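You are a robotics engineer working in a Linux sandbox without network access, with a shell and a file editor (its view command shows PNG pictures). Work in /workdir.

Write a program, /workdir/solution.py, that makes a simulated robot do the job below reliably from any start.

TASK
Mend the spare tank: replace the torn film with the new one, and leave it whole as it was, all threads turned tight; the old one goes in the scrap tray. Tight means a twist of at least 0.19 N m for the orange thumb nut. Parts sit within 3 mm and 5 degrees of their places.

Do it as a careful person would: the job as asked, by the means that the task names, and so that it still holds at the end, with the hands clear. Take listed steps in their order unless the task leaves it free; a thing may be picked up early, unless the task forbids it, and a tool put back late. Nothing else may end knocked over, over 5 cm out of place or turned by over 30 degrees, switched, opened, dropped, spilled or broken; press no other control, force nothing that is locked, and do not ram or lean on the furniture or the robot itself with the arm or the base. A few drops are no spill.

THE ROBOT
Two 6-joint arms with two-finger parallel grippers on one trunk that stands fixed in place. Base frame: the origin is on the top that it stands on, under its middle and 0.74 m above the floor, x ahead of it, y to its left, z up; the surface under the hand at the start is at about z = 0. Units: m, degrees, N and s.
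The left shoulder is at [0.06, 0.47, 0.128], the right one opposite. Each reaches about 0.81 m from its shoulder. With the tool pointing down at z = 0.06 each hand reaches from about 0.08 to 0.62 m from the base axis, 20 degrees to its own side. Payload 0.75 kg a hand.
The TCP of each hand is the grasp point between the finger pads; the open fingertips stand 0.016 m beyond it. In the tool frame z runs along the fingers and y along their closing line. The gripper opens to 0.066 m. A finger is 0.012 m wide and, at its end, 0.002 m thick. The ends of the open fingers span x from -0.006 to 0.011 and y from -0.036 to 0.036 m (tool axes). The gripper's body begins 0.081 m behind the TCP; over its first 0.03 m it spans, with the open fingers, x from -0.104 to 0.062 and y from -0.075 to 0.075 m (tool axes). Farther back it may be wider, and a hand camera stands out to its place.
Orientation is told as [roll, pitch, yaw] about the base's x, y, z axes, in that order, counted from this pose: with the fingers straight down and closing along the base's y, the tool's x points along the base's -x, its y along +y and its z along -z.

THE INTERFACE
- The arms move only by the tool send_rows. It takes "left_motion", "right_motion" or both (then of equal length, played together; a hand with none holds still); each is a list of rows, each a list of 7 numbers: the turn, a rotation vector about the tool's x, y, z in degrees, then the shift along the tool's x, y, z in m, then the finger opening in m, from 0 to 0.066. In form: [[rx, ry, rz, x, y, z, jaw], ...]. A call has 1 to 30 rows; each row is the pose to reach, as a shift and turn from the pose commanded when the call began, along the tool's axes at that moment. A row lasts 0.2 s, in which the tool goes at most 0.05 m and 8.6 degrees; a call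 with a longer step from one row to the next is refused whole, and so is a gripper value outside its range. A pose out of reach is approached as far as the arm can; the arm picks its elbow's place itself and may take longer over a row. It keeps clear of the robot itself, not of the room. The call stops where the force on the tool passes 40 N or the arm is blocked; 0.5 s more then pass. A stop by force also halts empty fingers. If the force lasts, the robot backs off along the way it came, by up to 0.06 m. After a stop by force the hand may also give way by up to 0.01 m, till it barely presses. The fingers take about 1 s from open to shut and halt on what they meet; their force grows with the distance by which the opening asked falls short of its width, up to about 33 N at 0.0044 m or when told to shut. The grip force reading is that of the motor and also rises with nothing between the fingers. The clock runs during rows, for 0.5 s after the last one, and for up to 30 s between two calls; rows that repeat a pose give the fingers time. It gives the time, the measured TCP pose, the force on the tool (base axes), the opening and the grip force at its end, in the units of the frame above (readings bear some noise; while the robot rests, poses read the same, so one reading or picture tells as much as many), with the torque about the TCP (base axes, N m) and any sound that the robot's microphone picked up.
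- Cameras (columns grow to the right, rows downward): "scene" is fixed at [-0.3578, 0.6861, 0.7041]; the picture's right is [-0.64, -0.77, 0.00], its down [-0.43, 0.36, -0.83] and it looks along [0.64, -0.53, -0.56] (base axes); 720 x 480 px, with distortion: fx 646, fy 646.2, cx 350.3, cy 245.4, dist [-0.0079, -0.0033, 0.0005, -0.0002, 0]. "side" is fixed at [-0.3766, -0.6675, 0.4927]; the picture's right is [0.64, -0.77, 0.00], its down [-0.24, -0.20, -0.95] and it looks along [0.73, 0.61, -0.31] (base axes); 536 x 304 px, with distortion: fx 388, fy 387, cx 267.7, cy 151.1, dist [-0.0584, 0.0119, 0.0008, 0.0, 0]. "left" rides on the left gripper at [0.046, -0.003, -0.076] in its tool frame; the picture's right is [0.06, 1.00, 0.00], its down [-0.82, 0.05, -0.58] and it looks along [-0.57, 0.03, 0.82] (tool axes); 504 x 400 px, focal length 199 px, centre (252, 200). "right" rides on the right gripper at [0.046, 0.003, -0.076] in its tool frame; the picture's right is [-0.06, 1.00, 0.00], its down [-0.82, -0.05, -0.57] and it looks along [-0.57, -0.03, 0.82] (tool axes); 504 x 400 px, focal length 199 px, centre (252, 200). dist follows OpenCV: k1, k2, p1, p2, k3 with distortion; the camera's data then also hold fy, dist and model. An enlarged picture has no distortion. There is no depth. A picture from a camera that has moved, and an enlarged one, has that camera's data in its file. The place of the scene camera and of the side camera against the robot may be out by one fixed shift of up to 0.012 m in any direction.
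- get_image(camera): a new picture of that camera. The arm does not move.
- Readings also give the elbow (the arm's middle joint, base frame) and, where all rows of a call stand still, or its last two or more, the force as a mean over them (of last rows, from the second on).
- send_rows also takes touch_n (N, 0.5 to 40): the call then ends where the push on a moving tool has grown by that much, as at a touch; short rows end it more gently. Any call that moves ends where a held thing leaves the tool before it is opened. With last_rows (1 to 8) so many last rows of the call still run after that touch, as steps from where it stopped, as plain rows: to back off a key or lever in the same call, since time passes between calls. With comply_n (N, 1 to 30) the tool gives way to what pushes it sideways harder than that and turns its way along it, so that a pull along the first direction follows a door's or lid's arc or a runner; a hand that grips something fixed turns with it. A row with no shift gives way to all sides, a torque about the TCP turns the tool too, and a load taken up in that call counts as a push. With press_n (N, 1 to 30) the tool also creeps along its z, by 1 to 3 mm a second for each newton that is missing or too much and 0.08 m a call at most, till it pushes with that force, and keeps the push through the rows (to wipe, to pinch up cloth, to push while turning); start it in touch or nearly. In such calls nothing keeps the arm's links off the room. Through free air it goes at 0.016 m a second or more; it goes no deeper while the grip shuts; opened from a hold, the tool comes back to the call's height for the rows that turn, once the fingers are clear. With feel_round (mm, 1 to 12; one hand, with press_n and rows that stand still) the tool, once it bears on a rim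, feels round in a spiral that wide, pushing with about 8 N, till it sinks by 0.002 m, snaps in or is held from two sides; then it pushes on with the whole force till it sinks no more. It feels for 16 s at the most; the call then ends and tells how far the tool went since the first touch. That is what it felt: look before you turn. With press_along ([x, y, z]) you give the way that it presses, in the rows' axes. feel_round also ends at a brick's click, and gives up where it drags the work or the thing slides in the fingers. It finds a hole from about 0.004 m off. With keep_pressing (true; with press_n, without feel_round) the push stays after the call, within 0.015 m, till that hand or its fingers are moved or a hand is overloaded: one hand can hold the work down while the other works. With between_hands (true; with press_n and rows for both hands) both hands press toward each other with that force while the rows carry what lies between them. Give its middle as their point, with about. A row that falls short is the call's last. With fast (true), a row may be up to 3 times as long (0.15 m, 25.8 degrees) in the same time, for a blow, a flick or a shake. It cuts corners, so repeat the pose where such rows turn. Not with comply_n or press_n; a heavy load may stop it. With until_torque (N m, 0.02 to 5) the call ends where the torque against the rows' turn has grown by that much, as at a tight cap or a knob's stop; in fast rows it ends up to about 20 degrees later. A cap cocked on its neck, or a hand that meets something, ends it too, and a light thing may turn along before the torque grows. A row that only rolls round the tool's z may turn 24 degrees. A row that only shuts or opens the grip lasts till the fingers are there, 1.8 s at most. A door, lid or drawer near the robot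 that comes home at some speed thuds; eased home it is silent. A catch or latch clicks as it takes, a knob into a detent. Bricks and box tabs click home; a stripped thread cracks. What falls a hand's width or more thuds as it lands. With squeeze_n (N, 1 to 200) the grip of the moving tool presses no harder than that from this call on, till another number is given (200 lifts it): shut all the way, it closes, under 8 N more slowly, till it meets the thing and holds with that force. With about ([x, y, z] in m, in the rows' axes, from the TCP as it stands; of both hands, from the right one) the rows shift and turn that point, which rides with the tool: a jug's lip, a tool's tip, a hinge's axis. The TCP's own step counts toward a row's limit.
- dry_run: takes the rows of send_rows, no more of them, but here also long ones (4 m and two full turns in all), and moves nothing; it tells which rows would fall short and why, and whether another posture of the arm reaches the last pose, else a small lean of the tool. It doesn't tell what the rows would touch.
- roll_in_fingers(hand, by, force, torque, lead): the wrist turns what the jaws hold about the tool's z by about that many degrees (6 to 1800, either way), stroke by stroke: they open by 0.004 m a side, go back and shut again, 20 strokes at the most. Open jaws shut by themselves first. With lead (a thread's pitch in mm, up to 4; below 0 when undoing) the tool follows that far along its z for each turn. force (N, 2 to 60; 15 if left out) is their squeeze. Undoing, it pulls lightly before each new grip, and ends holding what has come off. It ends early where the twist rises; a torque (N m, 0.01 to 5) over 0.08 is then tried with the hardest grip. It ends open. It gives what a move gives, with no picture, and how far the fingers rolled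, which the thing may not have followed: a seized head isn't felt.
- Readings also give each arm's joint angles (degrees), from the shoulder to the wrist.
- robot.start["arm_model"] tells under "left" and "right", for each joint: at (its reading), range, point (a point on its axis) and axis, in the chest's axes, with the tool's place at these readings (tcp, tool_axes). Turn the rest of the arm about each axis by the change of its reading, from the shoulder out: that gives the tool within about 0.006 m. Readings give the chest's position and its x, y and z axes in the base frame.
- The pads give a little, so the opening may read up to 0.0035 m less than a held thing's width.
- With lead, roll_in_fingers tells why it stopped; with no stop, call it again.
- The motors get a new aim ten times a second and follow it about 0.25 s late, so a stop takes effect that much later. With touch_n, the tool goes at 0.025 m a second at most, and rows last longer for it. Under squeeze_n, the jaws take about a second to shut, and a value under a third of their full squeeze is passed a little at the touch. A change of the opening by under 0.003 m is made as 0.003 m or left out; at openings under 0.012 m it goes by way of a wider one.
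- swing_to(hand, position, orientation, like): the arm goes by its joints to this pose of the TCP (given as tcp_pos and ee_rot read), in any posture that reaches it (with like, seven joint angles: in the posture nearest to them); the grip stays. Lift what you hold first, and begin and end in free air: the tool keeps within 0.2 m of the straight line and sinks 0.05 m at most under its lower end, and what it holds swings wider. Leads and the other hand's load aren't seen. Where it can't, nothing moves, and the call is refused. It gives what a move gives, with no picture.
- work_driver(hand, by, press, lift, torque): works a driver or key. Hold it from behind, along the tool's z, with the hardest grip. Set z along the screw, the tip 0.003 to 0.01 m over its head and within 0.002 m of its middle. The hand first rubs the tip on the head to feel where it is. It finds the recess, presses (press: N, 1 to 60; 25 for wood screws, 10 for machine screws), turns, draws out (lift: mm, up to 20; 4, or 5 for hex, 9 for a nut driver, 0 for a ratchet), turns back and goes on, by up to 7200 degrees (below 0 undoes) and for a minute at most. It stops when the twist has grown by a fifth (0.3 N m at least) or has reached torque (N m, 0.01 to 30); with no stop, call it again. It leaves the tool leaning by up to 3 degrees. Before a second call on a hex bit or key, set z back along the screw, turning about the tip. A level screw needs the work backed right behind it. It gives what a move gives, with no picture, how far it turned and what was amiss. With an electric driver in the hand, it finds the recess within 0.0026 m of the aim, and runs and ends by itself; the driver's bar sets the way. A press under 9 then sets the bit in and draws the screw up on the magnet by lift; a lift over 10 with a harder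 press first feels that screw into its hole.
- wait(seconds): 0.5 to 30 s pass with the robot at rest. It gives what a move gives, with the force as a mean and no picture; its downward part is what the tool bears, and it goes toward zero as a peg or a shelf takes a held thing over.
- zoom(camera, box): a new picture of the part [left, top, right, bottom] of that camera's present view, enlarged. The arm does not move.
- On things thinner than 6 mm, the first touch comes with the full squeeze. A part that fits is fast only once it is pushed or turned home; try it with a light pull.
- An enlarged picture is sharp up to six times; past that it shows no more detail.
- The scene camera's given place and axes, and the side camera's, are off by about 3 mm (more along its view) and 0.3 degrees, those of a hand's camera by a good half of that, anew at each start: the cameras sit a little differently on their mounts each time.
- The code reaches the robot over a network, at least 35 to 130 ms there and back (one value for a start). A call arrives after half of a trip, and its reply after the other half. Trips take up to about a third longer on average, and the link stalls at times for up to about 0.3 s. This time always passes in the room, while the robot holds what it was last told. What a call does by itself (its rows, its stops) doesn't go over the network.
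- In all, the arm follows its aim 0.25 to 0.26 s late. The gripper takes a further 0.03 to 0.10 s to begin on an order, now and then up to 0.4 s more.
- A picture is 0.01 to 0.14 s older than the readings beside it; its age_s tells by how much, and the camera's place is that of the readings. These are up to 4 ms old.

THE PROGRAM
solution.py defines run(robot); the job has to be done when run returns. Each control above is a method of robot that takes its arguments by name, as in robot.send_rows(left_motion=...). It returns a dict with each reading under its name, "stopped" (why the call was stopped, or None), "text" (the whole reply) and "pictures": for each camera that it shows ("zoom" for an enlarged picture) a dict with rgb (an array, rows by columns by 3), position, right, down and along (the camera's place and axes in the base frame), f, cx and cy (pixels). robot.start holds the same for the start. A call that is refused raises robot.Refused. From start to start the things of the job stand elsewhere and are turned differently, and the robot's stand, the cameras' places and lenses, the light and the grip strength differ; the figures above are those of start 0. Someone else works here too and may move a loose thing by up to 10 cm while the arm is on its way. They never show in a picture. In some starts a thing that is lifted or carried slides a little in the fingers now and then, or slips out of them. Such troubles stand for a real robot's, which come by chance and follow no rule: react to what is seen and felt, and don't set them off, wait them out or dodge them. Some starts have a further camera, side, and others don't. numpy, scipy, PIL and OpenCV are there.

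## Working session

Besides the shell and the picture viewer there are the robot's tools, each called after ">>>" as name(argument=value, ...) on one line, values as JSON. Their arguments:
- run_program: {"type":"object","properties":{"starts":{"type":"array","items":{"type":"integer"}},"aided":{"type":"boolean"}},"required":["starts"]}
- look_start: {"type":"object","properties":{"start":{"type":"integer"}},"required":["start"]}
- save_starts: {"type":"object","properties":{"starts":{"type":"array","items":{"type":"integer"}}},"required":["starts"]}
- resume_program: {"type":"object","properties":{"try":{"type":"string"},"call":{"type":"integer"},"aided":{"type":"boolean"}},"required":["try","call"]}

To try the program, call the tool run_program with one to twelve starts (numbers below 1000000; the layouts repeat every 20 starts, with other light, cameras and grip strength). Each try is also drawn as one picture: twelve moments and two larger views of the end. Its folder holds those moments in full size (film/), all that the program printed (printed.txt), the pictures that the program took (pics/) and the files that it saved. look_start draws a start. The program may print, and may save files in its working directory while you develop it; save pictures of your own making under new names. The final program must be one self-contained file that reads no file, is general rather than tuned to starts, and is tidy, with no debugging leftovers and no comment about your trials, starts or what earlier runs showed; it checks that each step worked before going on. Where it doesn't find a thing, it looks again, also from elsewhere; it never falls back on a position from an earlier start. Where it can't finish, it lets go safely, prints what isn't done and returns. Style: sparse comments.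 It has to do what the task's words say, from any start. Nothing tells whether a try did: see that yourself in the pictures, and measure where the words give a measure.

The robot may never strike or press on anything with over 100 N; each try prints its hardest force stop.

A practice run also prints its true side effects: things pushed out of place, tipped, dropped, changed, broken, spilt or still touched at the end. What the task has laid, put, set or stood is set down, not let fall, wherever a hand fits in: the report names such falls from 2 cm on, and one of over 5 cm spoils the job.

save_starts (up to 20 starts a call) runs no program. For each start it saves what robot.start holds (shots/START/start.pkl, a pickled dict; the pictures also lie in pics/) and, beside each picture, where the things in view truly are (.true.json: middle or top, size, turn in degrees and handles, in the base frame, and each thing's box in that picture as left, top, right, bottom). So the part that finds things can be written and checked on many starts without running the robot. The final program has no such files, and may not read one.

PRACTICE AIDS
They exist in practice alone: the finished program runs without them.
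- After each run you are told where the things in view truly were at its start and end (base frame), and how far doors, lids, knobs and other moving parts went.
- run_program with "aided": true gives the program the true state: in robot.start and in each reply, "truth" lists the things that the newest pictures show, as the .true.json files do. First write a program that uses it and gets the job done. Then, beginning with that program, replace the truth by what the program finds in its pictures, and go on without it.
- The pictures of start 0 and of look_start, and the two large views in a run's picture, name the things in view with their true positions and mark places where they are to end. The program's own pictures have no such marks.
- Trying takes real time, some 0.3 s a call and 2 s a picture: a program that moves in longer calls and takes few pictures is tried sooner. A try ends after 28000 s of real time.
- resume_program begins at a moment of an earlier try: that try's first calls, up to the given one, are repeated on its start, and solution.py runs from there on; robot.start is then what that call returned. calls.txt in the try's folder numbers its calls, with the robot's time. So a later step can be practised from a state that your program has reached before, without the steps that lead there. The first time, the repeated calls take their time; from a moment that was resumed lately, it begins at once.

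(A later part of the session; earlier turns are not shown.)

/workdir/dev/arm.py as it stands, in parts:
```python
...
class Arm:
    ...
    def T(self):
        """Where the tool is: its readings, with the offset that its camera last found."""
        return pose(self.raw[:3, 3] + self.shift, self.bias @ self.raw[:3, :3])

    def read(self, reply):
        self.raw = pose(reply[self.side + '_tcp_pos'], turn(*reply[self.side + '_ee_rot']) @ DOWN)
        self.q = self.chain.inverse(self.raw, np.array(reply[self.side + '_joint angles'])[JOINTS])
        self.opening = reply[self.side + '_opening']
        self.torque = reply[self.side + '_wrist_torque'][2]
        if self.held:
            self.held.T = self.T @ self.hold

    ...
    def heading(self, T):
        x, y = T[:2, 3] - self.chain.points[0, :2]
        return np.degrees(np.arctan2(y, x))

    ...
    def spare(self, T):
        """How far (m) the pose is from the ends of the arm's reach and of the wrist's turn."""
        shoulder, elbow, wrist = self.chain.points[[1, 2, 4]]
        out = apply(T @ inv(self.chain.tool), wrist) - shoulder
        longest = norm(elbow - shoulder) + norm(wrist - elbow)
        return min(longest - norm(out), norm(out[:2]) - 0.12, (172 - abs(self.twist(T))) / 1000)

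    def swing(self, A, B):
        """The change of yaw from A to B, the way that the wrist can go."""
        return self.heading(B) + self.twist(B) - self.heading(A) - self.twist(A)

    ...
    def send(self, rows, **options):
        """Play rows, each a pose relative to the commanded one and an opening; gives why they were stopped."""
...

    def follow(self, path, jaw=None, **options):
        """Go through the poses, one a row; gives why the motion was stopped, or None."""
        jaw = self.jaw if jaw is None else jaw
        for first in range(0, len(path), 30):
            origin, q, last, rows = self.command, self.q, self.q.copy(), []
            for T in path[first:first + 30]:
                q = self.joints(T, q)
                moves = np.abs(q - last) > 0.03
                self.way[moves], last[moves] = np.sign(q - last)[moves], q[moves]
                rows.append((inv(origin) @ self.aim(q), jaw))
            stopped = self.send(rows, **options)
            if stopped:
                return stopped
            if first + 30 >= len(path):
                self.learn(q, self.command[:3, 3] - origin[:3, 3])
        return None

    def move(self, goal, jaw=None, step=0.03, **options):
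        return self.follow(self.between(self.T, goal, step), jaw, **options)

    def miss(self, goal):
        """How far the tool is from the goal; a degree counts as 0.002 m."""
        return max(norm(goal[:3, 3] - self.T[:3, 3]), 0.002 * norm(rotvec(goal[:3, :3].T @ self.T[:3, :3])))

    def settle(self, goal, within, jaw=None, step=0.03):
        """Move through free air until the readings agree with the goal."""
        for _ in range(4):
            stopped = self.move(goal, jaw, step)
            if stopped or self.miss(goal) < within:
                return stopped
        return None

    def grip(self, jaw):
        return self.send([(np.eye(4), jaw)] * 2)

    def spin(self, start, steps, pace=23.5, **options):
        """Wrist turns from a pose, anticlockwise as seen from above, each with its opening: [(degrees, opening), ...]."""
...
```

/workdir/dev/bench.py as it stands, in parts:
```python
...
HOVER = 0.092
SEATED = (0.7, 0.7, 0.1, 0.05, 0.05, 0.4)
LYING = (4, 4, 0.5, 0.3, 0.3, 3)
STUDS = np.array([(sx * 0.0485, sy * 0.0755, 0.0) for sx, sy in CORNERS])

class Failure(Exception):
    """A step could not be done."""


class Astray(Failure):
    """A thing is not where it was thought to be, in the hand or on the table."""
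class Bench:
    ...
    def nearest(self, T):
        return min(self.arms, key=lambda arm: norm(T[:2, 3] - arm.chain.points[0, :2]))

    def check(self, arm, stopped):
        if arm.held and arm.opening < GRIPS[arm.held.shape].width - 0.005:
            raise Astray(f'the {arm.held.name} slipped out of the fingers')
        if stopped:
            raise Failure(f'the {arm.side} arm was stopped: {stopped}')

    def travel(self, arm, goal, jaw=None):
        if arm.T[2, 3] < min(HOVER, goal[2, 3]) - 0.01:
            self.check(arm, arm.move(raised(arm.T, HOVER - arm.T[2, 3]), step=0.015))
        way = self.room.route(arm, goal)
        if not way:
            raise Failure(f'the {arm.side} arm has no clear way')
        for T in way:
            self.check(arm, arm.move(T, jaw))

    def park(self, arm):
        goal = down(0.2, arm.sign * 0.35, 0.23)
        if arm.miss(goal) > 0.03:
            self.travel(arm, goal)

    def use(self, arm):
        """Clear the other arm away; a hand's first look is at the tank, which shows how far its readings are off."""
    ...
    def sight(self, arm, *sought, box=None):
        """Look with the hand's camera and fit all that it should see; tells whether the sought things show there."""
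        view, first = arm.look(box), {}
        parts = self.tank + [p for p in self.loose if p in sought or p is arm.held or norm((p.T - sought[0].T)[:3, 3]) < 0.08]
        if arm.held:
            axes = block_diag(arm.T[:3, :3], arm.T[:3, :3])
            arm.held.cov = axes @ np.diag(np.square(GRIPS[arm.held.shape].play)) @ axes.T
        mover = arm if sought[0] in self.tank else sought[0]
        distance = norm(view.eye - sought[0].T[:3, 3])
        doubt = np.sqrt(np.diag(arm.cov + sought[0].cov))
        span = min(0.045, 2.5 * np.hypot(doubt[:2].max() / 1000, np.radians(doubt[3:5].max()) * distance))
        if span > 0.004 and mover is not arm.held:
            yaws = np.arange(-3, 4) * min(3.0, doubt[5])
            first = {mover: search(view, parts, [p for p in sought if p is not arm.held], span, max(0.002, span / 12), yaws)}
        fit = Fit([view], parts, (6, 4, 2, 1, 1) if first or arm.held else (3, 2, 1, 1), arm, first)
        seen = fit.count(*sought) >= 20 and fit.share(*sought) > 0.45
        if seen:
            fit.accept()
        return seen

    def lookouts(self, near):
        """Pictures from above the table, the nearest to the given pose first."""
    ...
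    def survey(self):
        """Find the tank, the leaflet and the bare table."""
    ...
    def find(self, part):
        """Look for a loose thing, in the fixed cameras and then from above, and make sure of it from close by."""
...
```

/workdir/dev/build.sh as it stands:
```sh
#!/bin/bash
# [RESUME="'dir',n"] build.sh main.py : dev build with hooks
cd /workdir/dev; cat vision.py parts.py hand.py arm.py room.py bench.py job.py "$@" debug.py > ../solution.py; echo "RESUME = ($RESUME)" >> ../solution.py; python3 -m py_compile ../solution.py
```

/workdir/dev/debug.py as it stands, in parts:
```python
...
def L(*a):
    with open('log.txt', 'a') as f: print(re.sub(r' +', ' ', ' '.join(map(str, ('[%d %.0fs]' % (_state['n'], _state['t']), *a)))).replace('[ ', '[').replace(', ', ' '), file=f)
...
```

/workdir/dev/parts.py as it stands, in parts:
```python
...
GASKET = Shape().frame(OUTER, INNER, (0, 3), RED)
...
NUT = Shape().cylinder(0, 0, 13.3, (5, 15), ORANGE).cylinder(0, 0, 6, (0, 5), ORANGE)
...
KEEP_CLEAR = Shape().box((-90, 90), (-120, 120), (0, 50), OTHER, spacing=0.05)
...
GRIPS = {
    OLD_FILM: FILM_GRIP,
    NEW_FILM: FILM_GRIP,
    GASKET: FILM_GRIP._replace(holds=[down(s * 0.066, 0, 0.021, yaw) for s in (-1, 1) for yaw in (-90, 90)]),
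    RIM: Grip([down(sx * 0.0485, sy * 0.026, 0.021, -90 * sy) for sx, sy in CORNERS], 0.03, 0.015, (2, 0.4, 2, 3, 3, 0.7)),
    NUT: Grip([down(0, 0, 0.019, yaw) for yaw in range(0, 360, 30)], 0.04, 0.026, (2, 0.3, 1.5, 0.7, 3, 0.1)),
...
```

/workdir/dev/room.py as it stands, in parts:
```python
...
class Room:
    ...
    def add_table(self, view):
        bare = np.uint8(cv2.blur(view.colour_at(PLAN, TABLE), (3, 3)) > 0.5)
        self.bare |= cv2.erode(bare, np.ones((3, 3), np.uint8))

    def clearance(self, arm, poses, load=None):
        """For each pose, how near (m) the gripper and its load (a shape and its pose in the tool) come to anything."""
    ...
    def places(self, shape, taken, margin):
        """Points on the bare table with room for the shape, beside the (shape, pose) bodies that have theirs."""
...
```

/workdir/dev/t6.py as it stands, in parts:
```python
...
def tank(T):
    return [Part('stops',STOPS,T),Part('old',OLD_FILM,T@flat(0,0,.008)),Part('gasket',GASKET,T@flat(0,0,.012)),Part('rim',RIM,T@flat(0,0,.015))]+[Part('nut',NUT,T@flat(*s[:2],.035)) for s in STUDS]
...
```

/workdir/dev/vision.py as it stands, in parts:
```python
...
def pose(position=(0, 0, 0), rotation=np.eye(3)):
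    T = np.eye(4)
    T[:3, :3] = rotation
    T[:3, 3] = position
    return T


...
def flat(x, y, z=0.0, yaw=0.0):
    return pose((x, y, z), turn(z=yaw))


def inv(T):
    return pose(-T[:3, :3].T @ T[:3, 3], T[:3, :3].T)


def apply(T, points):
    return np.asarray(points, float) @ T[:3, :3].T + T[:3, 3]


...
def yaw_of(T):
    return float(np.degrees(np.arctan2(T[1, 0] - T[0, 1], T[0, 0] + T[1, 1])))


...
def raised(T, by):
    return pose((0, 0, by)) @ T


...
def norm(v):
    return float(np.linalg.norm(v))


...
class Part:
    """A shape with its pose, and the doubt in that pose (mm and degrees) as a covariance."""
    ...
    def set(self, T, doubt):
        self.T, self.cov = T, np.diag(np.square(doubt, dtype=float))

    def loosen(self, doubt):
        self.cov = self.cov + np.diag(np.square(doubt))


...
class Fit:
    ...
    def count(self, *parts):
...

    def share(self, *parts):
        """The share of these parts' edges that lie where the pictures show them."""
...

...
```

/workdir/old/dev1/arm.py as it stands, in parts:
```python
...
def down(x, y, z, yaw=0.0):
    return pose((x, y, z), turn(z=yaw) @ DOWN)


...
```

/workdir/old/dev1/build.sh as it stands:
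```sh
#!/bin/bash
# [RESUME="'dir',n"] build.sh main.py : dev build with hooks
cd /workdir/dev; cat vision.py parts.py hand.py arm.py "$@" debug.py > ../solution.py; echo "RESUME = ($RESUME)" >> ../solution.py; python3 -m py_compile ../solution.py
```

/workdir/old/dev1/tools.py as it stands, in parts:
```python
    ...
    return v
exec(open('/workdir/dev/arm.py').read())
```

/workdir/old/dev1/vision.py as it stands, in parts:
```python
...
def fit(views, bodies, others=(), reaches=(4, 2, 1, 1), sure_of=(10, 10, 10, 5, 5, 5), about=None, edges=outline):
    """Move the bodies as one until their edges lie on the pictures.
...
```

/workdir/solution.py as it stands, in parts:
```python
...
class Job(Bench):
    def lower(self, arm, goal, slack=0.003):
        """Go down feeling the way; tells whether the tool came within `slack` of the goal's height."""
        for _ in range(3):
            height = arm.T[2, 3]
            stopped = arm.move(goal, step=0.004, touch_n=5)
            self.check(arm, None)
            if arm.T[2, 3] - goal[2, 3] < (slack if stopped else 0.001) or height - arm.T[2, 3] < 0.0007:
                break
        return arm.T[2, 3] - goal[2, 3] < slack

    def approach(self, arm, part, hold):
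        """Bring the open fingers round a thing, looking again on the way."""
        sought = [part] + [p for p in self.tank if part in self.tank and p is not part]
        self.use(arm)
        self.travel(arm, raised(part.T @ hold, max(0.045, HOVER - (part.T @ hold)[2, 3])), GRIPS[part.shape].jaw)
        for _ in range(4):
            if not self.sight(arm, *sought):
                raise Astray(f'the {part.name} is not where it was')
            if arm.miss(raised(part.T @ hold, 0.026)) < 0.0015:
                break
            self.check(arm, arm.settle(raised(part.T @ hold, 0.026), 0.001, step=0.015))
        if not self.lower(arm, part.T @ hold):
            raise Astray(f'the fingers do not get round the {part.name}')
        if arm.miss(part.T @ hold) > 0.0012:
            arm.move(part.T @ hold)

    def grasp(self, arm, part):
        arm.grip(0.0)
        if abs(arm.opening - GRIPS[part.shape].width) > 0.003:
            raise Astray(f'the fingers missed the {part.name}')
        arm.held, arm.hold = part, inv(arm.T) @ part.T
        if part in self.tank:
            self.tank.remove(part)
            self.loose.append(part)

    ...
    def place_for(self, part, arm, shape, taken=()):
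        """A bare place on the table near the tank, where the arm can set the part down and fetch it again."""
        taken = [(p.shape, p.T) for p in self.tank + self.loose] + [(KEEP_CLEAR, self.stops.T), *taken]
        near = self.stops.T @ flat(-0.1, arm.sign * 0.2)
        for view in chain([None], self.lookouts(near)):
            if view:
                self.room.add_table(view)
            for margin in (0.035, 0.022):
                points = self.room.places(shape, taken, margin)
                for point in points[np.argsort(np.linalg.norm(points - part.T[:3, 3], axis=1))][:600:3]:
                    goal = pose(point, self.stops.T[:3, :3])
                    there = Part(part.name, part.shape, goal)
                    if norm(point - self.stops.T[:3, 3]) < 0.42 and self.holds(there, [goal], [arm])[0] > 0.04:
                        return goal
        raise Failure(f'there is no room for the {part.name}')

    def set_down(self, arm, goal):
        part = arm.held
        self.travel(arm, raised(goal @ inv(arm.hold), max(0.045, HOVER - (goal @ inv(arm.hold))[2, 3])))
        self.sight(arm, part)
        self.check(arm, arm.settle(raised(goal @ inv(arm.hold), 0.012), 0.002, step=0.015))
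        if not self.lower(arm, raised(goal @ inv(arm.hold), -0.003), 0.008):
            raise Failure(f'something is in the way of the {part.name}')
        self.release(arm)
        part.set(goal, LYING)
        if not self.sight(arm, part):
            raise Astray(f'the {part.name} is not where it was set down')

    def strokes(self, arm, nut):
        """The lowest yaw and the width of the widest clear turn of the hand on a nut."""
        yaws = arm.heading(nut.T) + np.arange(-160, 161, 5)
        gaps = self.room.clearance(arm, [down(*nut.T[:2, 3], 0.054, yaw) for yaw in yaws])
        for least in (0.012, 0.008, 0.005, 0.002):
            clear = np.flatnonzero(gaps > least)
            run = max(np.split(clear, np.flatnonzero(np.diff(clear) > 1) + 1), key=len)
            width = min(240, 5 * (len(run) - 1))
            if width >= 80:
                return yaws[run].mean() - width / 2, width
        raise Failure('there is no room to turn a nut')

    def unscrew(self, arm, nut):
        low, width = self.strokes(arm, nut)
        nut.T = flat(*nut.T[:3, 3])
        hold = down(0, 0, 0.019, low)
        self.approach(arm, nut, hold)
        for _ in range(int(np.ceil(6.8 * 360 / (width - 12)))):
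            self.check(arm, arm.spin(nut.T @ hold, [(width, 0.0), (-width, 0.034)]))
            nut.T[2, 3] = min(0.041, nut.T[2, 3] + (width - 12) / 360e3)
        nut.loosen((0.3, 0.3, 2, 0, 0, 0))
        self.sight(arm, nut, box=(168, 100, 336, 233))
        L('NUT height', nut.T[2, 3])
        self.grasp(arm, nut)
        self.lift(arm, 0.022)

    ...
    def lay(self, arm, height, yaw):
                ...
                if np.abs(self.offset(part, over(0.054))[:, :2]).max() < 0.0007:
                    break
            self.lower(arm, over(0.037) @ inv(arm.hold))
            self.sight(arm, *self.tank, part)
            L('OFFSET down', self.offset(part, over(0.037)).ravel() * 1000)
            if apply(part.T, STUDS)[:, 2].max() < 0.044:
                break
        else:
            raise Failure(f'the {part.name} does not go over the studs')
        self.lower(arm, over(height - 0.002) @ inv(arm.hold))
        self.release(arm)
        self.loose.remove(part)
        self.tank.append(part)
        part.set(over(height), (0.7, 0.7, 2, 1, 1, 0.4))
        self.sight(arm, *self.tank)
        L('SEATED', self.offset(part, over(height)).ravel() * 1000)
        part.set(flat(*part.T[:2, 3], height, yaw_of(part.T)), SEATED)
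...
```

```bash
cd /workdir; cp dev/job.py old/job_v1.py; cat > dev/job.py <<'EOF'


# ---------------------------------------------------------------- handling

STUD_TOP, NUT_FREE, NUT_HOME = 0.048, 0.0407, 0.035
CLOSE_UP = (168, 70, 336, 233)


class Hands(Bench):
    def lower(self, arm, goal, slack=0.003):
        """Go down feeling the way; tells whether the tool came within `slack` of the goal's height."""
        for _ in range(3):
            height = arm.T[2, 3]
            stopped = arm.move(goal, step=0.004, touch_n=5)
            self.check(arm, None)
            if arm.T[2, 3] - goal[2, 3] < (slack if stopped else 0.001) or height - arm.T[2, 3] < 0.0007:
                break
        return arm.T[2, 3] - goal[2, 3] < slack

    def approach(self, arm, part, hold):
        """Bring the open fingers round a thing, looking again on the way."""
        sought = [part] + [p for p in self.tank if part in self.tank and p is not part]
        self.use(arm)
        self.travel(arm, hover(part.T @ hold), GRIPS[part.shape].jaw)
        if part in self.loose:
            part.loosen((8, 8, 0, 0, 0, 3))
        for _ in range(4):
            if not self.sight(arm, *sought):
                raise Astray(f'the {part.name} is not where it was')
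            if arm.miss(raised(part.T @ hold, 0.026)) < 0.0015:
                break
            self.check(arm, arm.settle(raised(part.T @ hold, 0.026), 0.001, step=0.015))
        if not self.lower(arm, part.T @ hold):
            raise Astray(f'the fingers do not get round the {part.name}')
        if arm.miss(part.T @ hold) > 0.0012:
            arm.move(part.T @ hold)

    def take(self, arm, part):
        """Grip a thing and lift it, straight up and slowly until it is clear of the studs."""
        arm.grip(0.0)
        if abs(arm.opening - GRIPS[part.shape].width) > 0.003:
            raise Astray(f'the fingers missed the {part.name}')
        arm.held, arm.hold = part, inv(arm.T) @ part.T
        goal = raised(arm.T, 0.02)
        if part in self.tank:
            self.tank.remove(part)
            self.loose.append(part)
            goal = raised(arm.T, STUD_TOP + 0.014 - part.T[2, 3])
        for _ in range(4):
            stopped = arm.move(goal, step=0.003, touch_n=10)
            self.check(arm, None)
            if not stopped:
                break
        else:
            raise Failure(f'the {part.name} does not come free')
        self.sight(arm, part)

    def release(self, arm):
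        part, arm.held = arm.held, None
        arm.grip(GRIPS[part.shape].jaw)
        self.check(arm, arm.move(raised(arm.T, 0.035), step=0.012))

    def holds(self, part, goals, arms):
        """The easiest way to take a thing from where it is to one of the goals: its ease, the arm, the hold and the goal."""
        ways = []
        for arm, hold in product(arms, GRIPS[part.shape].holds):
            here = part.T @ hold
            ease = min(0.04, self.room.ease(arm, [here, hover(here)])) - 0.1 * abs(here[2, 1])
            for goal in goals:
                there = goal @ hold
                liking = 0.05 * arm.spare(there) - 1e-5 * abs(arm.swing(here, there))
                ways.append((min(ease, self.room.ease(arm, [there, hover(there)])) + liking, arm, hold, goal))
        return max(ways, key=lambda way: way[0])

    def bring(self, part, goals, put, arms=None):
        """Take a thing and put it at one of the goals, fetching it again whenever it gets away."""
        for _ in range(6):
            try:
                ease, arm, hold, goal = self.holds(part, goals(), arms or self.arms)
                if ease < 0:
                    raise Failure(f'the {part.name} is out of reach')
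                self.approach(arm, part, hold)
                self.take(arm, part)
                return put(arm, goal)
            except Astray as trouble:
                print(f'Trying again: {trouble}.')
                self.recover(part)
        raise Failure(f'the {part.name} keeps getting away')

    def recover(self, part):
        for arm in self.arms:
            arm.held = None
            if arm.jaw < 0.02:
                arm.grip(GRIPS[part.shape].jaw)
            self.rise(arm)
        if part in self.tank:
            self.ready.clear()
        else:
            self.find(part)

    def place_for(self, part, arm, shape, taken=()):
        """A bare place on the table near the tank, where the arm can set the part down and fetch it again."""
        taken = [(p.shape, p.T) for p in self.tank + self.loose if p is not part] + [(KEEP_CLEAR, self.stops.T), *taken]
        near = self.stops.T @ flat(-0.1, arm.sign * 0.2)
        for view in chain([None], self.lookouts(near)):
            if view:
                self.room.add_table(view)
            for margin in (0.035, 0.022):
                points = self.room.places(shape, taken, margin)
                for point in points[np.argsort(np.linalg.norm(points - part.T[:3, 3], axis=1))][:600:3]:
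                    goal = pose(point, self.stops.T[:3, :3])
                    there = Part(part.name, part.shape, goal)
                    if norm(point - self.stops.T[:3, 3]) < 0.42 and self.holds(there, [goal], [arm])[0] > 0.04:
                        return goal
        raise Failure(f'there is no room for the {part.name}')

    def set_down(self, arm, goal):
        part = arm.held
        self.travel(arm, hover(goal @ inv(arm.hold)))
        self.sight(arm, part)
        self.check(arm, arm.settle(raised(goal @ inv(arm.hold), 0.012), 0.002, step=0.015))
        if not self.lower(arm, raised(goal @ inv(arm.hold), -0.003), 0.008):
            raise Failure(f'something is in the way of the {part.name}')
        self.release(arm)
        part.set(goal, LYING)
        if not self.sight(arm, part):
            raise Astray(f'the {part.name} is not where it was set down')

    def slip_on(self, arm, goal, holes, within, box=None):
        """Bring the held part's holes over their studs and let it down to the goal, a pose on the plate."""
        part = arm.held

        def tool(z):
            return self.plate.T @ raised(goal, z - goal[2, 3]) @ inv(arm.hold)

        def offsets():
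            self.sight(arm, part, *self.tank, box=box)
            L('OFFSET', (apply(part.T, holes) - apply(self.plate.T @ goal, holes)).ravel().round(4) * 1000)
            return apply(part.T, holes) - apply(self.plate.T @ goal, holes)

        def is_on():
            self.lower(arm, tool(NUT_FREE - 0.001))
            return offsets()[:, 2].max() + goal[2, 3] < STUD_TOP - 0.004

        for radius in (0.0008, 0.0012, 0.0018, 0.0025):
            self.travel(arm, tool(STUD_TOP + 0.02) @ flat(-0.03, 0))
            self.check(arm, arm.settle(tool(STUD_TOP + 0.012) @ flat(-0.025, 0), 0.002))
            for other in self.tank[1:]:
                other.loosen((0.5, 0.5, 0, 0, 0, 0.3))
            self.sight(arm, part, *self.tank)
            offsets()
            for _ in range(5):
                self.check(arm, arm.settle(tool(STUD_TOP + 0.005), 0.0004, step=0.012))
                if np.abs(offsets()[:, :2]).max() < within:
                    break
            if is_on():
                break
            angles = np.linspace(0, 4 * np.pi, 24)
            radii = radius * np.sin(angles / 4) ** 2
            pressed = tool(STUD_TOP - 0.004)
            arm.follow([flat(r * np.cos(a), r * np.sin(a)) @ pressed for r, a in zip(radii, angles)], free=False)
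            if is_on():
                break
        else:
            raise Failure(f'the {part.name} does not go over the studs')
        if part.shape is not NUT:
            self.lower(arm, tool(goal[2, 3] - 0.002))
        self.release(arm)
        part.set(self.plate.T @ goal, (0.7, 0.7, 2, 1, 1, 0.4))
        seen = self.sight(arm, part, *self.tank)
        heights = apply(part.T, holes)[:, 2] - goal[2, 3]
        L('SEATED', seen, heights * 1000)
        if not seen or np.abs(heights).max() > 0.003:
            raise Astray(f'the {part.name} is not seated')
        self.loose.remove(part)
        self.tank.append(part)
        part.set(flat(*part.T[:2, 3], goal[2, 3], yaw_of(part.T)), SEATED)

    def strokes(self, arm, nut):
        """The lowest yaw and the width of the widest clear turn of the hand on a nut."""
        yaws = arm.heading(nut.T) + np.arange(-160, 161, 5)
        gaps = self.room.clearance(arm, [down(*nut.T[:2, 3], 0.054, yaw) for yaw in yaws])
        for least in (0.012, 0.008, 0.005, 0.002):
            clear = np.flatnonzero(gaps > least)
            run = max(np.split(clear, np.flatnonzero(np.diff(clear) > 1) + 1), key=len)
            width = min(240, 5 * (len(run) - 1))
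            if width >= 80:
                return yaws[run].mean() - width / 2, width
        raise Failure('there is no room to turn a nut')

    def gauge(self, arm, nut):
        """The height of a nut on its stud."""
        nut.loosen((0.3, 0.3, 2, 0, 0, 0))
        if not self.sight(arm, nut, box=CLOSE_UP):
            raise Astray('the nut is not on its stud')
        L('NUT height', nut.T[2, 3])
        return nut.T[2, 3]

    def unscrew(self, arm, nut):
        """Turn a nut until its thread is free; it stays on its stud."""
        low, width = self.strokes(arm, nut)
        nut.T = flat(*nut.T[:3, 3])
        hold = down(0, 0, 0.019, low)
        self.approach(arm, nut, hold)
        for _ in range(4):
            turns = 1000 * (NUT_FREE - nut.T[2, 3]) + 1.0
            for _ in range(int(np.ceil(turns * 360 / (width - 12)))):
                self.check(arm, arm.spin(nut.T @ hold, [(width, 0.0), (-width, 0.034)]))
                nut.T[2, 3] = min(NUT_FREE, nut.T[2, 3] + (width - 12) / 360e3)
            if self.gauge(arm, nut) > NUT_FREE - 0.0007:
                return
        raise Failure('a nut does not come loose')

    def tighten(self, arm, start):
        """Turn a snug nut on in small steps; tells whether it bore a twist well above what counts as tight."""
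        self.check(arm, arm.spin(start, [(-2, 0.0)]))
        twists = []
        for _ in range(17):
            self.check(arm, arm.send([(flat(0, 0, 0, 4), 0.0)] * 2))
            twists.append(arm.torque)
            if len(twists) > 1 and np.mean(twists[-2:]) > 0.32:
                break
        L('TWISTS', twists)
        arm.grip(0.034)
        return np.convolve(twists, (0.5, 0.5)).max() > 0.27

    def screw_down(self, arm, nut):
        low, width = self.strokes(arm, nut)
        nut.T = flat(*nut.T[:3, 3])
        hold = down(0, 0, 0.019, low + width)

        def go_back():
            by = -arm.swing(nut.T @ hold, arm.T)
            self.check(arm, arm.spin(nut.T @ flat(0, 0, 0, -by) @ hold, [(by, 0.034)]))
            return by

        self.approach(arm, nut, hold)
        for stroke in range(int(14 * 360 / width)):
            pace = 9 if nut.T[2, 3] < NUT_HOME + 0.0004 + width / 360e3 else 23.5
            snug = arm.spin(nut.T @ hold, [(-width, 0.0)], pace, until_torque=0.13)
            nut.T[2, 3] = max(NUT_HOME, nut.T[2, 3] - max(0, go_back() - 12) / 360e3)
            if snug or stroke % 4 == 3:
                self.gauge(arm, nut)
            if snug and nut.T[2, 3] < NUT_HOME + 0.0015:
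                if self.tighten(arm, nut.T @ hold):
                    return self.rise(arm)
                go_back()
        raise Failure('a nut does not get tight')


# ---------------------------------------------------------------- the job


class Job(Hands):
    def steps(self):
        return [('finding the parts', self.prepare),
                ('taking the nuts off', self.nuts_off),
                ('taking the rim and the gasket off', self.open_tank),
                ('putting the torn film in the scrap tray', self.scrap_film),
                ('laying the new film', lambda: self.lay(self.new, 0.008, (0, 180))),
                ('putting the gasket back', lambda: self.lay(self.gasket, 0.012, (0,))),
                ('putting the rim back', lambda: self.lay(self.rim, 0.015, (0,))),
                ('tightening the nuts', self.nuts_on),
                ('clearing the hands', self.clear)]

    def prepare(self):
        self.survey()
        self.find(self.new)
        self.aside = self.place_for(self.rim, self.arms[0], GASKET)

    def nuts_off(self):
        for nut in sorted(self.nuts, key=lambda nut: self.nearest(nut.T).sign):
            arm = self.nearest(nut.T)
            place = self.place_for(nut, arm, NUT, [(GASKET, self.aside)])
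            self.unscrew(arm, nut)
            try:
                self.take(arm, nut)
                self.set_down(arm, place)
            except Astray as trouble:
                print(f'Trying again: {trouble}.')
                self.recover(nut)
                self.bring(nut, lambda: [place], self.set_down)

    def open_tank(self):
        self.bring(self.rim, lambda: [self.aside], self.set_down)
        self.bring(self.gasket, lambda: [self.rim.T @ flat(0, 0, 0.02)], self.set_down)

    def scrap_film(self):
        def goals():
            return [flat(*self.tray.T[:2, 3], 0.004, yaw_of(self.tray.T) + yaw) for yaw in (0, 180)]

        def put(arm, goal):
            self.set_down(arm, goal)

        self.find(self.tray)
        self.bring(self.old, goals, put)

    def lay(self, part, height, yaws):
        self.bring(part, lambda: [self.plate.T @ flat(0, 0, height, yaw) for yaw in yaws],
                   lambda arm, goal: self.slip_on(arm, inv(self.plate.T) @ goal, STUDS, 0.0007))

    def nuts_on(self):
        for nut, (x, y, _) in sorted(zip(self.nuts, STUDS), key=lambda pair: -pair[1][1]):
            self.bring(nut, lambda: [self.plate.T @ flat(x, y, NUT_FREE, yaw) for yaw in range(0, 360, 45)],
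                       lambda arm, goal: self.slip_on(arm, inv(self.plate.T) @ goal, np.zeros((1, 3)), 0.0004, CLOSE_UP),
                       [self.nearest(nut.T)])
            self.screw_down(self.nearest(nut.T), nut)

    def clear(self):
        for arm in self.arms:
            self.park(arm)


def run(robot):
    job = Job(robot)
    for name, step in job.steps():
        L('STEP', name)
        step()
EOF
python3 - <<'EOF'
p='/workdir/dev/arm.py'; s=open(p).read()
s=s.replace('''    def follow(self, path, jaw=None, **options):
        """Go through the poses, one a row; gives why the motion was stopped, or None."""''','''    def follow(self, path, jaw=None, free=True, **options):
        """Go through the poses, one a row; gives why the motion was stopped, or None."""''')
s=s.replace("if first + 30 >= len(path):","if free and first + 30 >= len(path):")
open(p,'w').write(s)
p='/workdir/dev/bench.py'; s=open(p).read()
s=s.replace('''    def travel(self, arm, goal, jaw=None):
        if arm.T[2, 3] < min(HOVER, goal[2, 3]) - 0.01:
            self.check(arm, arm.move(raised(arm.T, HOVER - arm.T[2, 3]), step=0.015))
''','''    def rise(self, arm):
        if arm.T[2, 3] < HOVER - 0.01:
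            self.check(arm, arm.move(raised(arm.T, HOVER - arm.T[2, 3]), step=0.015))

    def travel(self, arm, goal, jaw=None):
        self.rise(arm)
''')
s=s.replace('''class Failure(Exception):''','''def hover(T):
    return raised(T, max(0.04, HOVER - T[2, 3]))


class Failure(Exception):''')
s=s.replace("seen = fit.count(*sought) >= 20 and fit.share(*sought) > 0.45","seen = fit.count(*sought) >= 20 and fit.share(*sought) > (0.45 if fit.count(*sought) < 100 else 0.27)")
open(p,'w').write(s)
EOF
dev/build.sh
```

```text
(no output)
```

>>> run_program(starts=[40,46,53,59], aided=true)

```text
start 40: the program ran to its end; ended at 538 s after 268 calls; force stops 0; side effects: none; picture: runs/015_start40/film.png
truly, at the start (base frame, m): new film middle [0.47, -0.322, 0.01], turned 95.0 degrees; red gasket middle [0.24, 0.06, 0.021], turned -90.0 degrees; black tank rim middle [0.24, 0.06, 0.025], turned -90.0 degrees; orange thumb nut middle [0.191, 0.136, 0.042], turned -90.0 degrees; orange thumb nut middle [0.192, -0.015, 0.042], turned -90.0 degrees; orange thumb nut middle [0.288, 0.136, 0.042], turned -90.0 degrees; orange thumb nut middle [0.289, -0.015, 0.042], turned -90.0 degrees; torn film middle [0.24, 0.06, 0.018], turned -90.0 degrees; scrap top [0.365, 0.43, 0.004], turned -90.0 degrees; leaflet middle [0.449, 0.053, 0.133], turned -87.0 degrees; steel bottom plate middle [0.24, 0.06, 0.024], turned -90.0 degrees; scrap tray middle [0.365, 0.43, 0.015], turned -90.0 degrees; wooden rest middle [0.35, -0.28, 0.004], turned -90.0 degrees
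truly, at the end (base frame, m): new film middle [0.47, -0.322, 0.01], turned 95.0 degrees; red gasket middle [0.056, 0.159, 0.029], turned -90.0 degrees; black tank rim middle [0.046, 0.159, 0.01], turned -90.0 degrees; orange thumb nut middle [0.193, 0.232, 0.008], turned -132.0 degrees; orange thumb nut middle [0.191, -0.113, 0.008], turned -117.0 degrees; orange thumb nut middle [0.263, 0.233, 0.008], turned -93.0 degrees; orange thumb nut middle [0.288, -0.111, 0.008], turned -117.0 degrees; torn film middle [0.372, 0.437, 0.014], turned -89.0 degrees; scrap top [0.365, 0.43, 0.004], turned -90.0 degrees; scrap tray middle [0.365, 0.43, 0.015], turned -90.0 degrees; wooden rest middle [0.35, -0.28, 0.004], turned -90.0 degrees; leaflet middle [0.449, 0.053, 0.133], turned -87.0 degrees
Trying again: the torn film is not where it was set down.
Trying again: the torn film is not where it was.
Trying again: the torn film is not where it was.
Trying again: the torn film is not where it was.
Trying again: the torn film is not where it was.
Trying again: the torn film is not where it was.
<run_path>.Failure: the torn film keeps getting away

start 46: the program ran to its end; ended at 582 s after 288 calls; force stops 0; side effects: none; picture: runs/015_start46/film.png
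truly, at the start (base frame, m): new film middle [0.049, -0.204, 0.01], turned 10.0 degrees; red gasket middle [0.14, 0.06, 0.021], turned -90.0 degrees; black tank rim middle [0.14, 0.06, 0.025], turned -90.0 degrees; orange thumb nut middle [0.091, 0.136, 0.042], turned -90.0 degrees; orange thumb nut middle [0.091, -0.015, 0.042], turned -90.0 degrees; orange thumb nut middle [0.188, 0.136, 0.042], turned -90.0 degrees; orange thumb nut middle [0.188, -0.015, 0.042], turned -90.0 degrees; torn film middle [0.14, 0.06, 0.018], turned -90.0 degrees; scrap top [0.265, 0.43, 0.004], turned -90.0 degrees; leaflet middle [0.393, 0.063, 0.133], turned -93.0 degrees; scrap tray middle [0.265, 0.43, 0.015], turned -90.0 degrees; steel bottom plate middle [0.14, 0.06, 0.024], turned -90.0 degrees; wooden rest middle [0.25, -0.28, 0.004], turned -90.0 degrees
truly, at the end (base frame, m): new film middle [0.049, -0.204, 0.01], turned 10.0 degrees; red gasket middle [-0.047, 0.181, 0.029], turned -91.0 degrees; black tank rim middle [-0.059, 0.175, 0.01], turned -91.0 degrees; orange thumb nut middle [0.094, 0.232, 0.008], turned -137.0 degrees; orange thumb nut middle [0.191, -0.113, 0.008], turned -178.0 degrees; orange thumb nut middle [0.189, 0.232, 0.008], turned -129.0 degrees; orange thumb nut middle [0.324, -0.265, 0.008], turned -130.0 degrees; torn film middle [0.271, 0.425, 0.014], turned -91.0 degrees; scrap top [0.265, 0.43, 0.004], turned -90.0 degrees; scrap tray middle [0.265, 0.43, 0.015], turned -90.0 degrees; wooden rest middle [0.25, -0.28, 0.004], turned -90.0 degrees; leaflet middle [0.393, 0.063, 0.133], turned -93.0 degrees
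Trying again: the torn film is not where it was set down.
Trying again: the torn film is not where it was.
Trying again: the torn film is not where it was.
Trying again: the torn film is not where it was.
Trying again: the torn film is not where it was.
Trying again: the torn film is not where it was.
<run_path>.Failure: the torn film keeps getting away

start 53: the program ran to its end; ended at 573 s after 274 calls; force stops 0; side effects: none; picture: runs/015_start53/film.png
truly, at the start (base frame, m): new film middle [0.418, -0.237, 0.018], turned 143.0 degrees; red gasket middle [0.29, 0.11, 0.021], turned -90.0 degrees; black tank rim middle [0.29, 0.11, 0.025], turned -90.0 degrees; orange thumb nut middle [0.241, 0.186, 0.042], turned -90.0 degrees; orange thumb nut middle [0.241, 0.035, 0.042], turned -90.0 degrees; orange thumb nut middle [0.338, 0.186, 0.042], turned -90.0 degrees; orange thumb nut middle [0.338, 0.035, 0.042], turned -90.0 degrees; torn film middle [0.29, 0.11, 0.018], turned -90.0 degrees; scrap top [0.415, 0.48, 0.004], turned -90.0 degrees; steel bottom plate middle [0.29, 0.11, 0.024], turned -90.0 degrees; leaflet middle [0.55, 0.111, 0.133], turned -92.0 degrees; wooden rest middle [0.4, -0.23, 0.004], turned -90.0 degrees; scrap tray middle [0.415, 0.48, 0.015], turned -90.0 degrees
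truly, at the end (base frame, m): new film middle [0.418, -0.237, 0.018], turned 143.0 degrees; red gasket middle [0.097, 0.222, 0.029], turned -90.0 degrees; black tank rim middle [0.09, 0.219, 0.01], turned -91.0 degrees; orange thumb nut middle [0.242, 0.301, 0.008], turned -143.0 degrees; orange thumb nut middle [0.148, 0.038, 0.008], turned -128.0 degrees; orange thumb nut middle [0.34, 0.301, 0.008], turned -124.0 degrees; orange thumb nut middle [0.193, -0.062, 0.008], turned -135.0 degrees; torn film middle [0.418, 0.467, 0.014], turned -92.0 degrees; scrap top [0.415, 0.48, 0.004], turned -90.0 degrees; scrap tray middle [0.415, 0.48, 0.015], turned -90.0 degrees; wooden rest middle [0.4, -0.23, 0.004], turned -90.0 degrees; leaflet middle [0.55, 0.111, 0.133], turned -92.0 degrees; steel bottom plate middle [0.29, 0.111, 0.024], turned -90.0 degrees
Trying again: the torn film is not where it was set down.
Trying again: the torn film is not where it was.
Trying again: the torn film is not where it was.
Trying again: the torn film is not where it was.
Trying again: the torn film is not where it was.
Trying again: the torn film is not where it was.
<run_path>.Failure: the torn film keeps getting away

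start 59: the program ran to its end; ended at 419 s after 159 calls; force stops 0; side effects: vr wall is still touched; picture: runs/015_start59/film.png
truly, at the start (base frame, m): new film middle [0.252, -0.32, 0.01], turned -46.0 degrees; red gasket middle [0.34, 0.01, 0.021], turned -90.0 degrees; black tank rim middle [0.34, 0.01, 0.025], turned -90.0 degrees; orange thumb nut middle [0.291, 0.086, 0.042], turned -90.0 degrees; orange thumb nut middle [0.291, -0.065, 0.042], turned -90.0 degrees; orange thumb nut middle [0.388, 0.086, 0.042], turned -90.0 degrees; orange thumb nut middle [0.388, -0.065, 0.042], turned -90.0 degrees; torn film middle [0.34, 0.01, 0.018], turned -90.0 degrees; scrap top [0.465, 0.38, 0.004], turned -90.0 degrees; steel bottom plate middle [0.34, 0.01, 0.024], turned -90.0 degrees; wooden rest middle [0.45, -0.33, 0.004], turned -90.0 degrees; leaflet middle [0.602, 0.01, 0.133], turned -92.0 degrees; scrap tray middle [0.465, 0.38, 0.015], turned -90.0 degrees
truly, at the end (base frame, m): new film middle [0.252, -0.32, 0.01], turned -46.0 degrees; red gasket middle [0.339, 0.012, 0.021], turned -90.0 degrees; black tank rim middle [0.34, 0.01, 0.036], turned -90.0 degrees; orange thumb nut middle [0.194, 0.08, 0.008], turned -114.0 degrees; orange thumb nut middle [0.194, -0.064, 0.008], turned -114.0 degrees; orange thumb nut middle [0.395, 0.185, 0.008], turned -108.0 degrees; orange thumb nut middle [0.388, -0.166, 0.008], turned -116.0 degrees; torn film middle [0.339, 0.012, 0.018], turned -90.0 degrees; steel bottom plate middle [0.339, 0.011, 0.024], turned -90.0 degrees; leaflet middle [0.602, 0.01, 0.133], turned -92.0 degrees; wooden rest middle [0.45, -0.33, 0.004], turned -90.0 degrees; scrap tray middle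 [0.465, 0.38, 0.015], turned -90.0 degrees
<run_path>.Failure: the rim does not come free
```

```bash
cd /workdir/runs; cat > /workdir/dev/lg.sh <<'EOF'
#!/bin/bash
# lg.sh run from to [width]
awk -F'[][ ]' -v a=$2 -v b=$3 '/^\[/ && $2>=a && $2<=b' /workdir/runs/$1*/log.txt | sed -e "s/{'touch_n': \([0-9]*\)}/t\1/; s/{'until_torque': \([0-9.]*\)}/u\1/; s/orange thumb //; s/fit f[0-9]*_/f/; s/-0\.0\([ |)]\)/0\1/g; s/ 0\.0\([ |)]\)/ 0\1/g" | cut -c1-${4:-230}
EOF
chmod +x /workdir/dev/lg.sh; grep STEP 015_*/log.txt | cut -c1-100; head -3 015_start40/printed.txt; /workdir/dev/lg.sh 015_start40 168 222
```

```text
015_start40/log.txt:[0 0s] STEP finding the parts
015_start40/log.txt:[23 32s] STEP taking the nuts off
015_start40/log.txt:[156 406s] STEP taking the rim and the gasket off
015_start40/log.txt:[196 467s] STEP putting the torn film in the scrap tray
015_start46/log.txt:[0 0s] STEP finding the parts
015_start46/log.txt:[23 33s] STEP taking the nuts off
015_start46/log.txt:[176 448s] STEP taking the rim and the gasket off
015_start46/log.txt:[218 514s] STEP putting the torn film in the scrap tray
015_start53/log.txt:[0 0s] STEP finding the parts
015_start53/log.txt:[23 34s] STEP taking the nuts off
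015_start53/log.txt:[161 428s] STEP taking the rim and the gasket off
015_start53/log.txt:[200 492s] STEP putting the torn film in the scrap tray
015_start59/log.txt:[0 0s] STEP finding the parts
015_start59/log.txt:[18 22s] STEP taking the nuts off
015_start59/log.txt:[147 396s] STEP taking the rim and the gasket off
Trying again: the torn film is not where it was set down.
Trying again: the torn film is not where it was.
Trying again: the torn film is not where it was.
[168 427s] send l 4 [290.2 88.5 89.5] [0.7 2.4 -86.9] F [1.5 -0.3 -5.2] Tz 0.03 op 14.6 33.3 rise<travel
[168 427s] TRUTH black tank rim (239 62 78 y-90 t2)
[169 429s] send l 8 [155.5 177.8 91.7] [1.0 1.7 -87.0] F [0.5 -3.4 -4.3] Tz -0.04 op 14.6 32.8 travel<set_down
[169 429s] TRUTH black tank rim (103 152 80 y-90 t2)
[170 431s] send l 4 [100.5 186.6 93.6] [0.8 0.5 -87.0] F [1.0 -2.3 -3.3] Tz -0.02 op 14.6 32.7 travel<set_down
[170 431s] TRUTH black tank rim (48 160 83 y-90 t1)
[171 431s] f052 sight<set_down stop 41/83 plat 29/61 torn 33/75 gask 27/37 rim 185/237 (53.3 160.7 71.7|-0.4 0.1 0) arm [-0.88 0.17 0.38 -0.09 -0.19 0.01]
[172 433s] send l 7 [97.7 187. 35.2] [1.0 0.9 -87.1] F [0.7 -0.3 -2.5] Tz -0.02 op 14.6 33.2 settle<set_down
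[172 433s] TRUTH black tank rim (46 161 24 y-90 t1)
[173 435s] send l 7 t5 [97.7 185.4 20.3] [1.0 0.7 -87.1] F [-0.2 -0.1 -0.6] Tz 0.04 op 14.6 32.9 STOP row 7 lower<set_down
[173 435s] TRUTH black tank rim (46 159 10 y-90 t0)
[174 436s] send l 2 [97.4 185.7 20.3] [0.9 0.8 -87.1] F [0.6 -1.1 0.3] Tz -0.03 op 29.6 0.1 grip<release
[175 438s] send l 6 [97.4 184.5 59.9] [0.9 0.4 -86.8] F [-0.5 -0.1 -1.6] Tz 0.03 op 29.6 0 release<set_down
[176 438s] f053 sight<set_down stop 30/72 torn 18/22 rim 146/310 (61.2 157.9 0|-0.2 -0.1 0.1) arm [1.58 1.88 -2.7 -1.13 -0.38 -0.19]
[177 440s] send l 5 [97.4 183.3 92.1] [0.9 -0.2 -86.9] F [0.1 -0.7 -1.6] Tz -0.02 op 29.6 0 rise<travel
[178 442s] send l 7 [176.3 62.2 88.5] [1.7 0.3 -86.9] F [-1.7 2.9 0.6] Tz 0.06 op 29.6 0.2 travel<approach
[179 442s] f054 sight<approach stop 60/90 plat 42/90 torn 2/54 gask 238/242 arm [-0.67 0.02 0.85 0.14 0.48 0.21]
[180 444s] send l 5 [176.2 61. 59.2] [1.6 0.2 -87.1] F [-0.3 -0.8 -0.1] Tz -0.01 op 29.6 0 settle<approach
[181 445s] send l 3 [176.9 61.8 59.4] [1.1 0.2 -86.7] F [-0.1 -1.4 -0.9] Tz 0.01 op 29.6 0.1 settle<approach
[182 446s] send l 3 [176.7 62.5 59.3] [1.1 0.3 -86.8] F [0.8 -3.0 -0.4] Tz 0.03 op 29.6 0.2 settle<approach
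[183 446s] f055 sight<approach stop 65/80 plat 39/63 torn 14/49 gask 208/214 arm [-0.01 -0.31 0.19 0.13 0.18 -0.11]
[184 449s] send l 9 t5 [176.5 62.4 32.5] [1.1 0.6 -87.0] F [0.5 0.2 1.9] Tz -0.01 op 29.6 0 lower<approach
[185 450s] send l 2 [176.1 62.3 32.3] [1.0 0.5 -87.1] F [0.6 0.7 5.0] Tz 0.04 op 12.0 33.2 grip<take
[186 455s] send l 19 t10 [174.6 62.2 80.5] [0.8 0.7 -87.3] F [0.6 1.2 -2.0] Tz 0.05 op 12.0 33.3 take<bring
[186 455s] TRUTH red gasket (237 61 69 y-90 t0)
[187 455s] f056 sight<take stop 15/50 plat 0/7 torn 174/180 gask 157/176 (241.8 59.6 59.5|0.2 0.2 -0.2) arm [-0.46 0.49 0.48 0.18 -0.06 -0.01]
[188 457s] send l 3 [174.6 62.5 91.4] [0.8 0.7 -87.3] F [0.3 -0.2 -2.2] Tz 0 op 12.0 32.9 rise<travel
[188 457s] TRUTH red gasket (237 61 80 y-90 t0)
[189 459s] send l 8 [44.1 151.2 93.4] [0.7 0.3 -87.1] F [-0.3 -2.5 0.3] Tz -0.02 op 12.0 32.9 travel<set_down
[189 459s] TRUTH red gasket (105 151 81 y-90 t1)
[190 460s] send l 4 [-5.8 161.6 91.2] [1.2 0.7 -86.9] F [1.1 2.0 -0.5] Tz 0.01 op 12.0 32.8 travel<set_down
[190 460s] TRUTH red gasket (55 162 80 y-90 t1)
[191 460s] f057 sight<set_down stop 23/34 torn 29/32 rim 16/208 (60.7 157.6 -0.1|-0.2 -0.1 0.2) gask 158/170 (61.7 159.2 70.6|0.7 -0.1 0.2) arm [1.7 -1.82 0.85 0.06 -0.16 -0.11]
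[192 462s] send l 5 [-4.4 159.1 52.7] [1.0 0.2 -86.8] F [-1.4 -0.5 0.4] Tz 0 op 12.0 32.7 settle<set_down
[192 462s] TRUTH red gasket (57 160 41 y-89 t0)
[193 464s] send l 6 t5 [-5.4 158.7 40.8] [1.3 0.1 -87.1] F [0.3 -0.7 -0.6] Tz 0 op 12.0 32.9 STOP row 6 lower<set_down
[193 464s] TRUTH red gasket (56 159 29 y-90 t0)
[194 465s] send l 2 [-5.2 159.6 40.8] [1.3 0.3 -87.1] F [-0.3 0.5 -0.5] Tz 0.03 op 27.8 0.1 grip<release
[195 467s] send l 6 [-5.3 158. 80. ] [1.2 -0.6 -87.3] F [1.2 0.3 -2.1] Tz 0.02 op 27.8 0 release<set_down
[196 467s] f058 sight<set_down stop 25/30 plat 5/8 torn 4/24 rim 22/96 gask 199/241 (59.8 158.0 19.9|-0.2 0 0.4) arm [0.82 0.44 0.12 -0.29 0.35 -0.1 ]
[196 467s] STEP putting the torn film in the scrap tray
[200 467s] f059 candidates<find tray 142/163 (372.2 432.0 -2.3|0.2 1.6 0.2) arm 
[200 467s] f060 candidates<find tray 12/188 (419.1 -333.9 -0.2|-0.1 0.1 65.7) arm 
[200 467s] f061 candidates<find tray 19/188 (34.9 190.2 0.2|0.1 0.2 11.3) arm 
[200 467s] f062 candidates<find tray 8/188 (363.1 493.3 -0.8|0.2 -0.1 71.1) arm 
[200 467s] f063 candidates<find tray 56/134 (82.7 -446.9 -1.0|-0.2 0.1 16.6) arm 
[200 467s] f064 candidates<find tray 42/188 (332.1 387.1 -1.8|-0.5 -0.1 -90.1) arm 
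[200 467s] f065 candidates<find tray 9/163 (14.7 -378.8 -1.7|-0.3 0.3 -77.7) arm 
[200 467s] f066 candidates<find tray 3/148 (395.7 -296.3 0.2|0.0 0 65.4) arm 
[201 470s] send l 3 [-5.3 156.8 93.8] [1.2 -0.5 -87.3] F [-0.2 0.4 -2.0] Tz 0.04 op 27.8 0.1 rise<travel
[202 474s] send l 19 [373.5 434.1 229.8] [0.8 -1.0 3.2] F [-2.2 0.7 -0.4] Tz -0.02 op 65.8 0.1 travel<confirm
[203 474s] f067 candidates<confirm tray 93/141 (374.1 435.7 -1.4|1.1 0.8 0.7) arm 
[204 478s] send l 14 [243.6 155.3 92.6] [0.6 -0.7 3.2] F [-1.1 2.1 0.4] Tz -0.04 op 27.8 0.1 travel<approach
[205 478s] f068 sight<approach stop 66/100 plat 40/79 torn 266/342 arm [-2.3 1.02 -1.38 0.63 0.14 0.15]
[206 480s] send l 5 [243.4 154.4 57.9] [0.5 -0.8 3.1] F [0.1 -0.7 1.5] Tz 0.04 op 27.8 0 settle<approach
[207 481s] send l 3 [242.5 155.2 55.4] [0.9 -0.6 3.0] F [-0.2 0.4 -0.1] Tz 0.04 op 27.8 0.1 settle<approach
[208 481s] f069 sight<approach stop 47/67 plat 47/79 torn 124/178 arm [-0.3 -0.37 0.38 -0.07 0.09 -0.16]
[209 484s] send l 9 t5 [242.1 153.2 29.9] [0.9 -0.6 2.8] F [-0.2 -0.7 1.1] Tz 0 op 27.8 0.1 lower<approach
[210 485s] send l 3 [241.7 153.9 31.2] [0.6 -0.9 2.3] F [1.5 -1.5 -0.8] Tz 0.04 op 27.8 0 approach<bring
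[211 486s] send l 2 [242.1 154.2 31.3] [0.6 -1.0 2.1] F [0.7 -2.2 -0.4] Tz -0.01 op 12.0 32.9 grip<take
[211 486s] TRUTH torn film (239 61 18 y-90 t0)
[212 491s] send l 21 t10 [241.6 154.2 85.1] [0.5 -1.2 2.0] F [0.5 0.1 -2.1] Tz -0.05 op 12.0 33.2 take<bring
[212 491s] TRUTH torn film (238 61 72 y-90 t0)
[213 491s] f070 sight<take stop 55/61 plat 12/28 torn 178/189 (243.1 60.4 61.6|-0.1 0.4 -0.2) arm [1.32 0.01 0.29 0.01 -0.15 0.11]
[214 495s] send l 13 [267.4 461.4 91.6] [0.7 -2.1 2.9] F [1.8 -0.2 -1.0] Tz 0.04 op 12.0 32.4 travel<set_down
[214 495s] TRUTH torn film (268 367 78 y-89 t2)
[215 497s] send l 7 [369.8 529.6 89.4] [0.7 -1.5 3.1] F [-2.1 -0.6 -1.5] Tz 0.01 op 12.0 32.9 travel<set_down
[215 497s] TRUTH torn film (371 437 76 y-89 t2)
[216 497s] f071 sight<set_down tray 6/25 torn 180/190 (371.6 435.8 65.3|0 0.6 0.8) arm [0.15 -0. 0.16 -0. -0.02 0. ]
[217 499s] send l 6 [372.2 530.1 39.8] [0.8 -1.6 3.0] F [-0.1 0 0.5] Tz 0 op 12.0 33.1 settle<set_down
[217 499s] TRUTH torn film (373 438 26 y-89 t2)
[218 500s] send l 6 t5 [370.6 529.2 28.1] [0.6 -1.3 3.2] F [-0.8 -0.1 -0.8] Tz 0.02 op 12.0 33.1 STOP row 5 lower<set_down
[218 500s] TRUTH torn film (372 437 15 y-89 t0)
[219 502s] send l 2 [370.4 529.1 28.2] [0.6 -1.3 3.2] F [0.6 -0.8 -0.6] Tz -0.01 op 27.8 0 grip<release
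[219 502s] TRUTH torn film (372 437 14 y-89 t0)
[220 503s] send l 6 [372.8 528.7 70.3] [0.6 -2.5 2.8] F [0.1 0.1 -2.3] Tz 0.02 op 27.8 0 release<set_down
[221 503s] f072 sight<set_down tray 0/28 arm [0. 0. 0. 0. 0. 0.]
[222 505s] send l 4 [373.5 528.7 92.6] [0.6 -2.5 2.8] F [0.4 -0.7 -1.2] Tz 0.03 op 27.8 0 rise<recover
```

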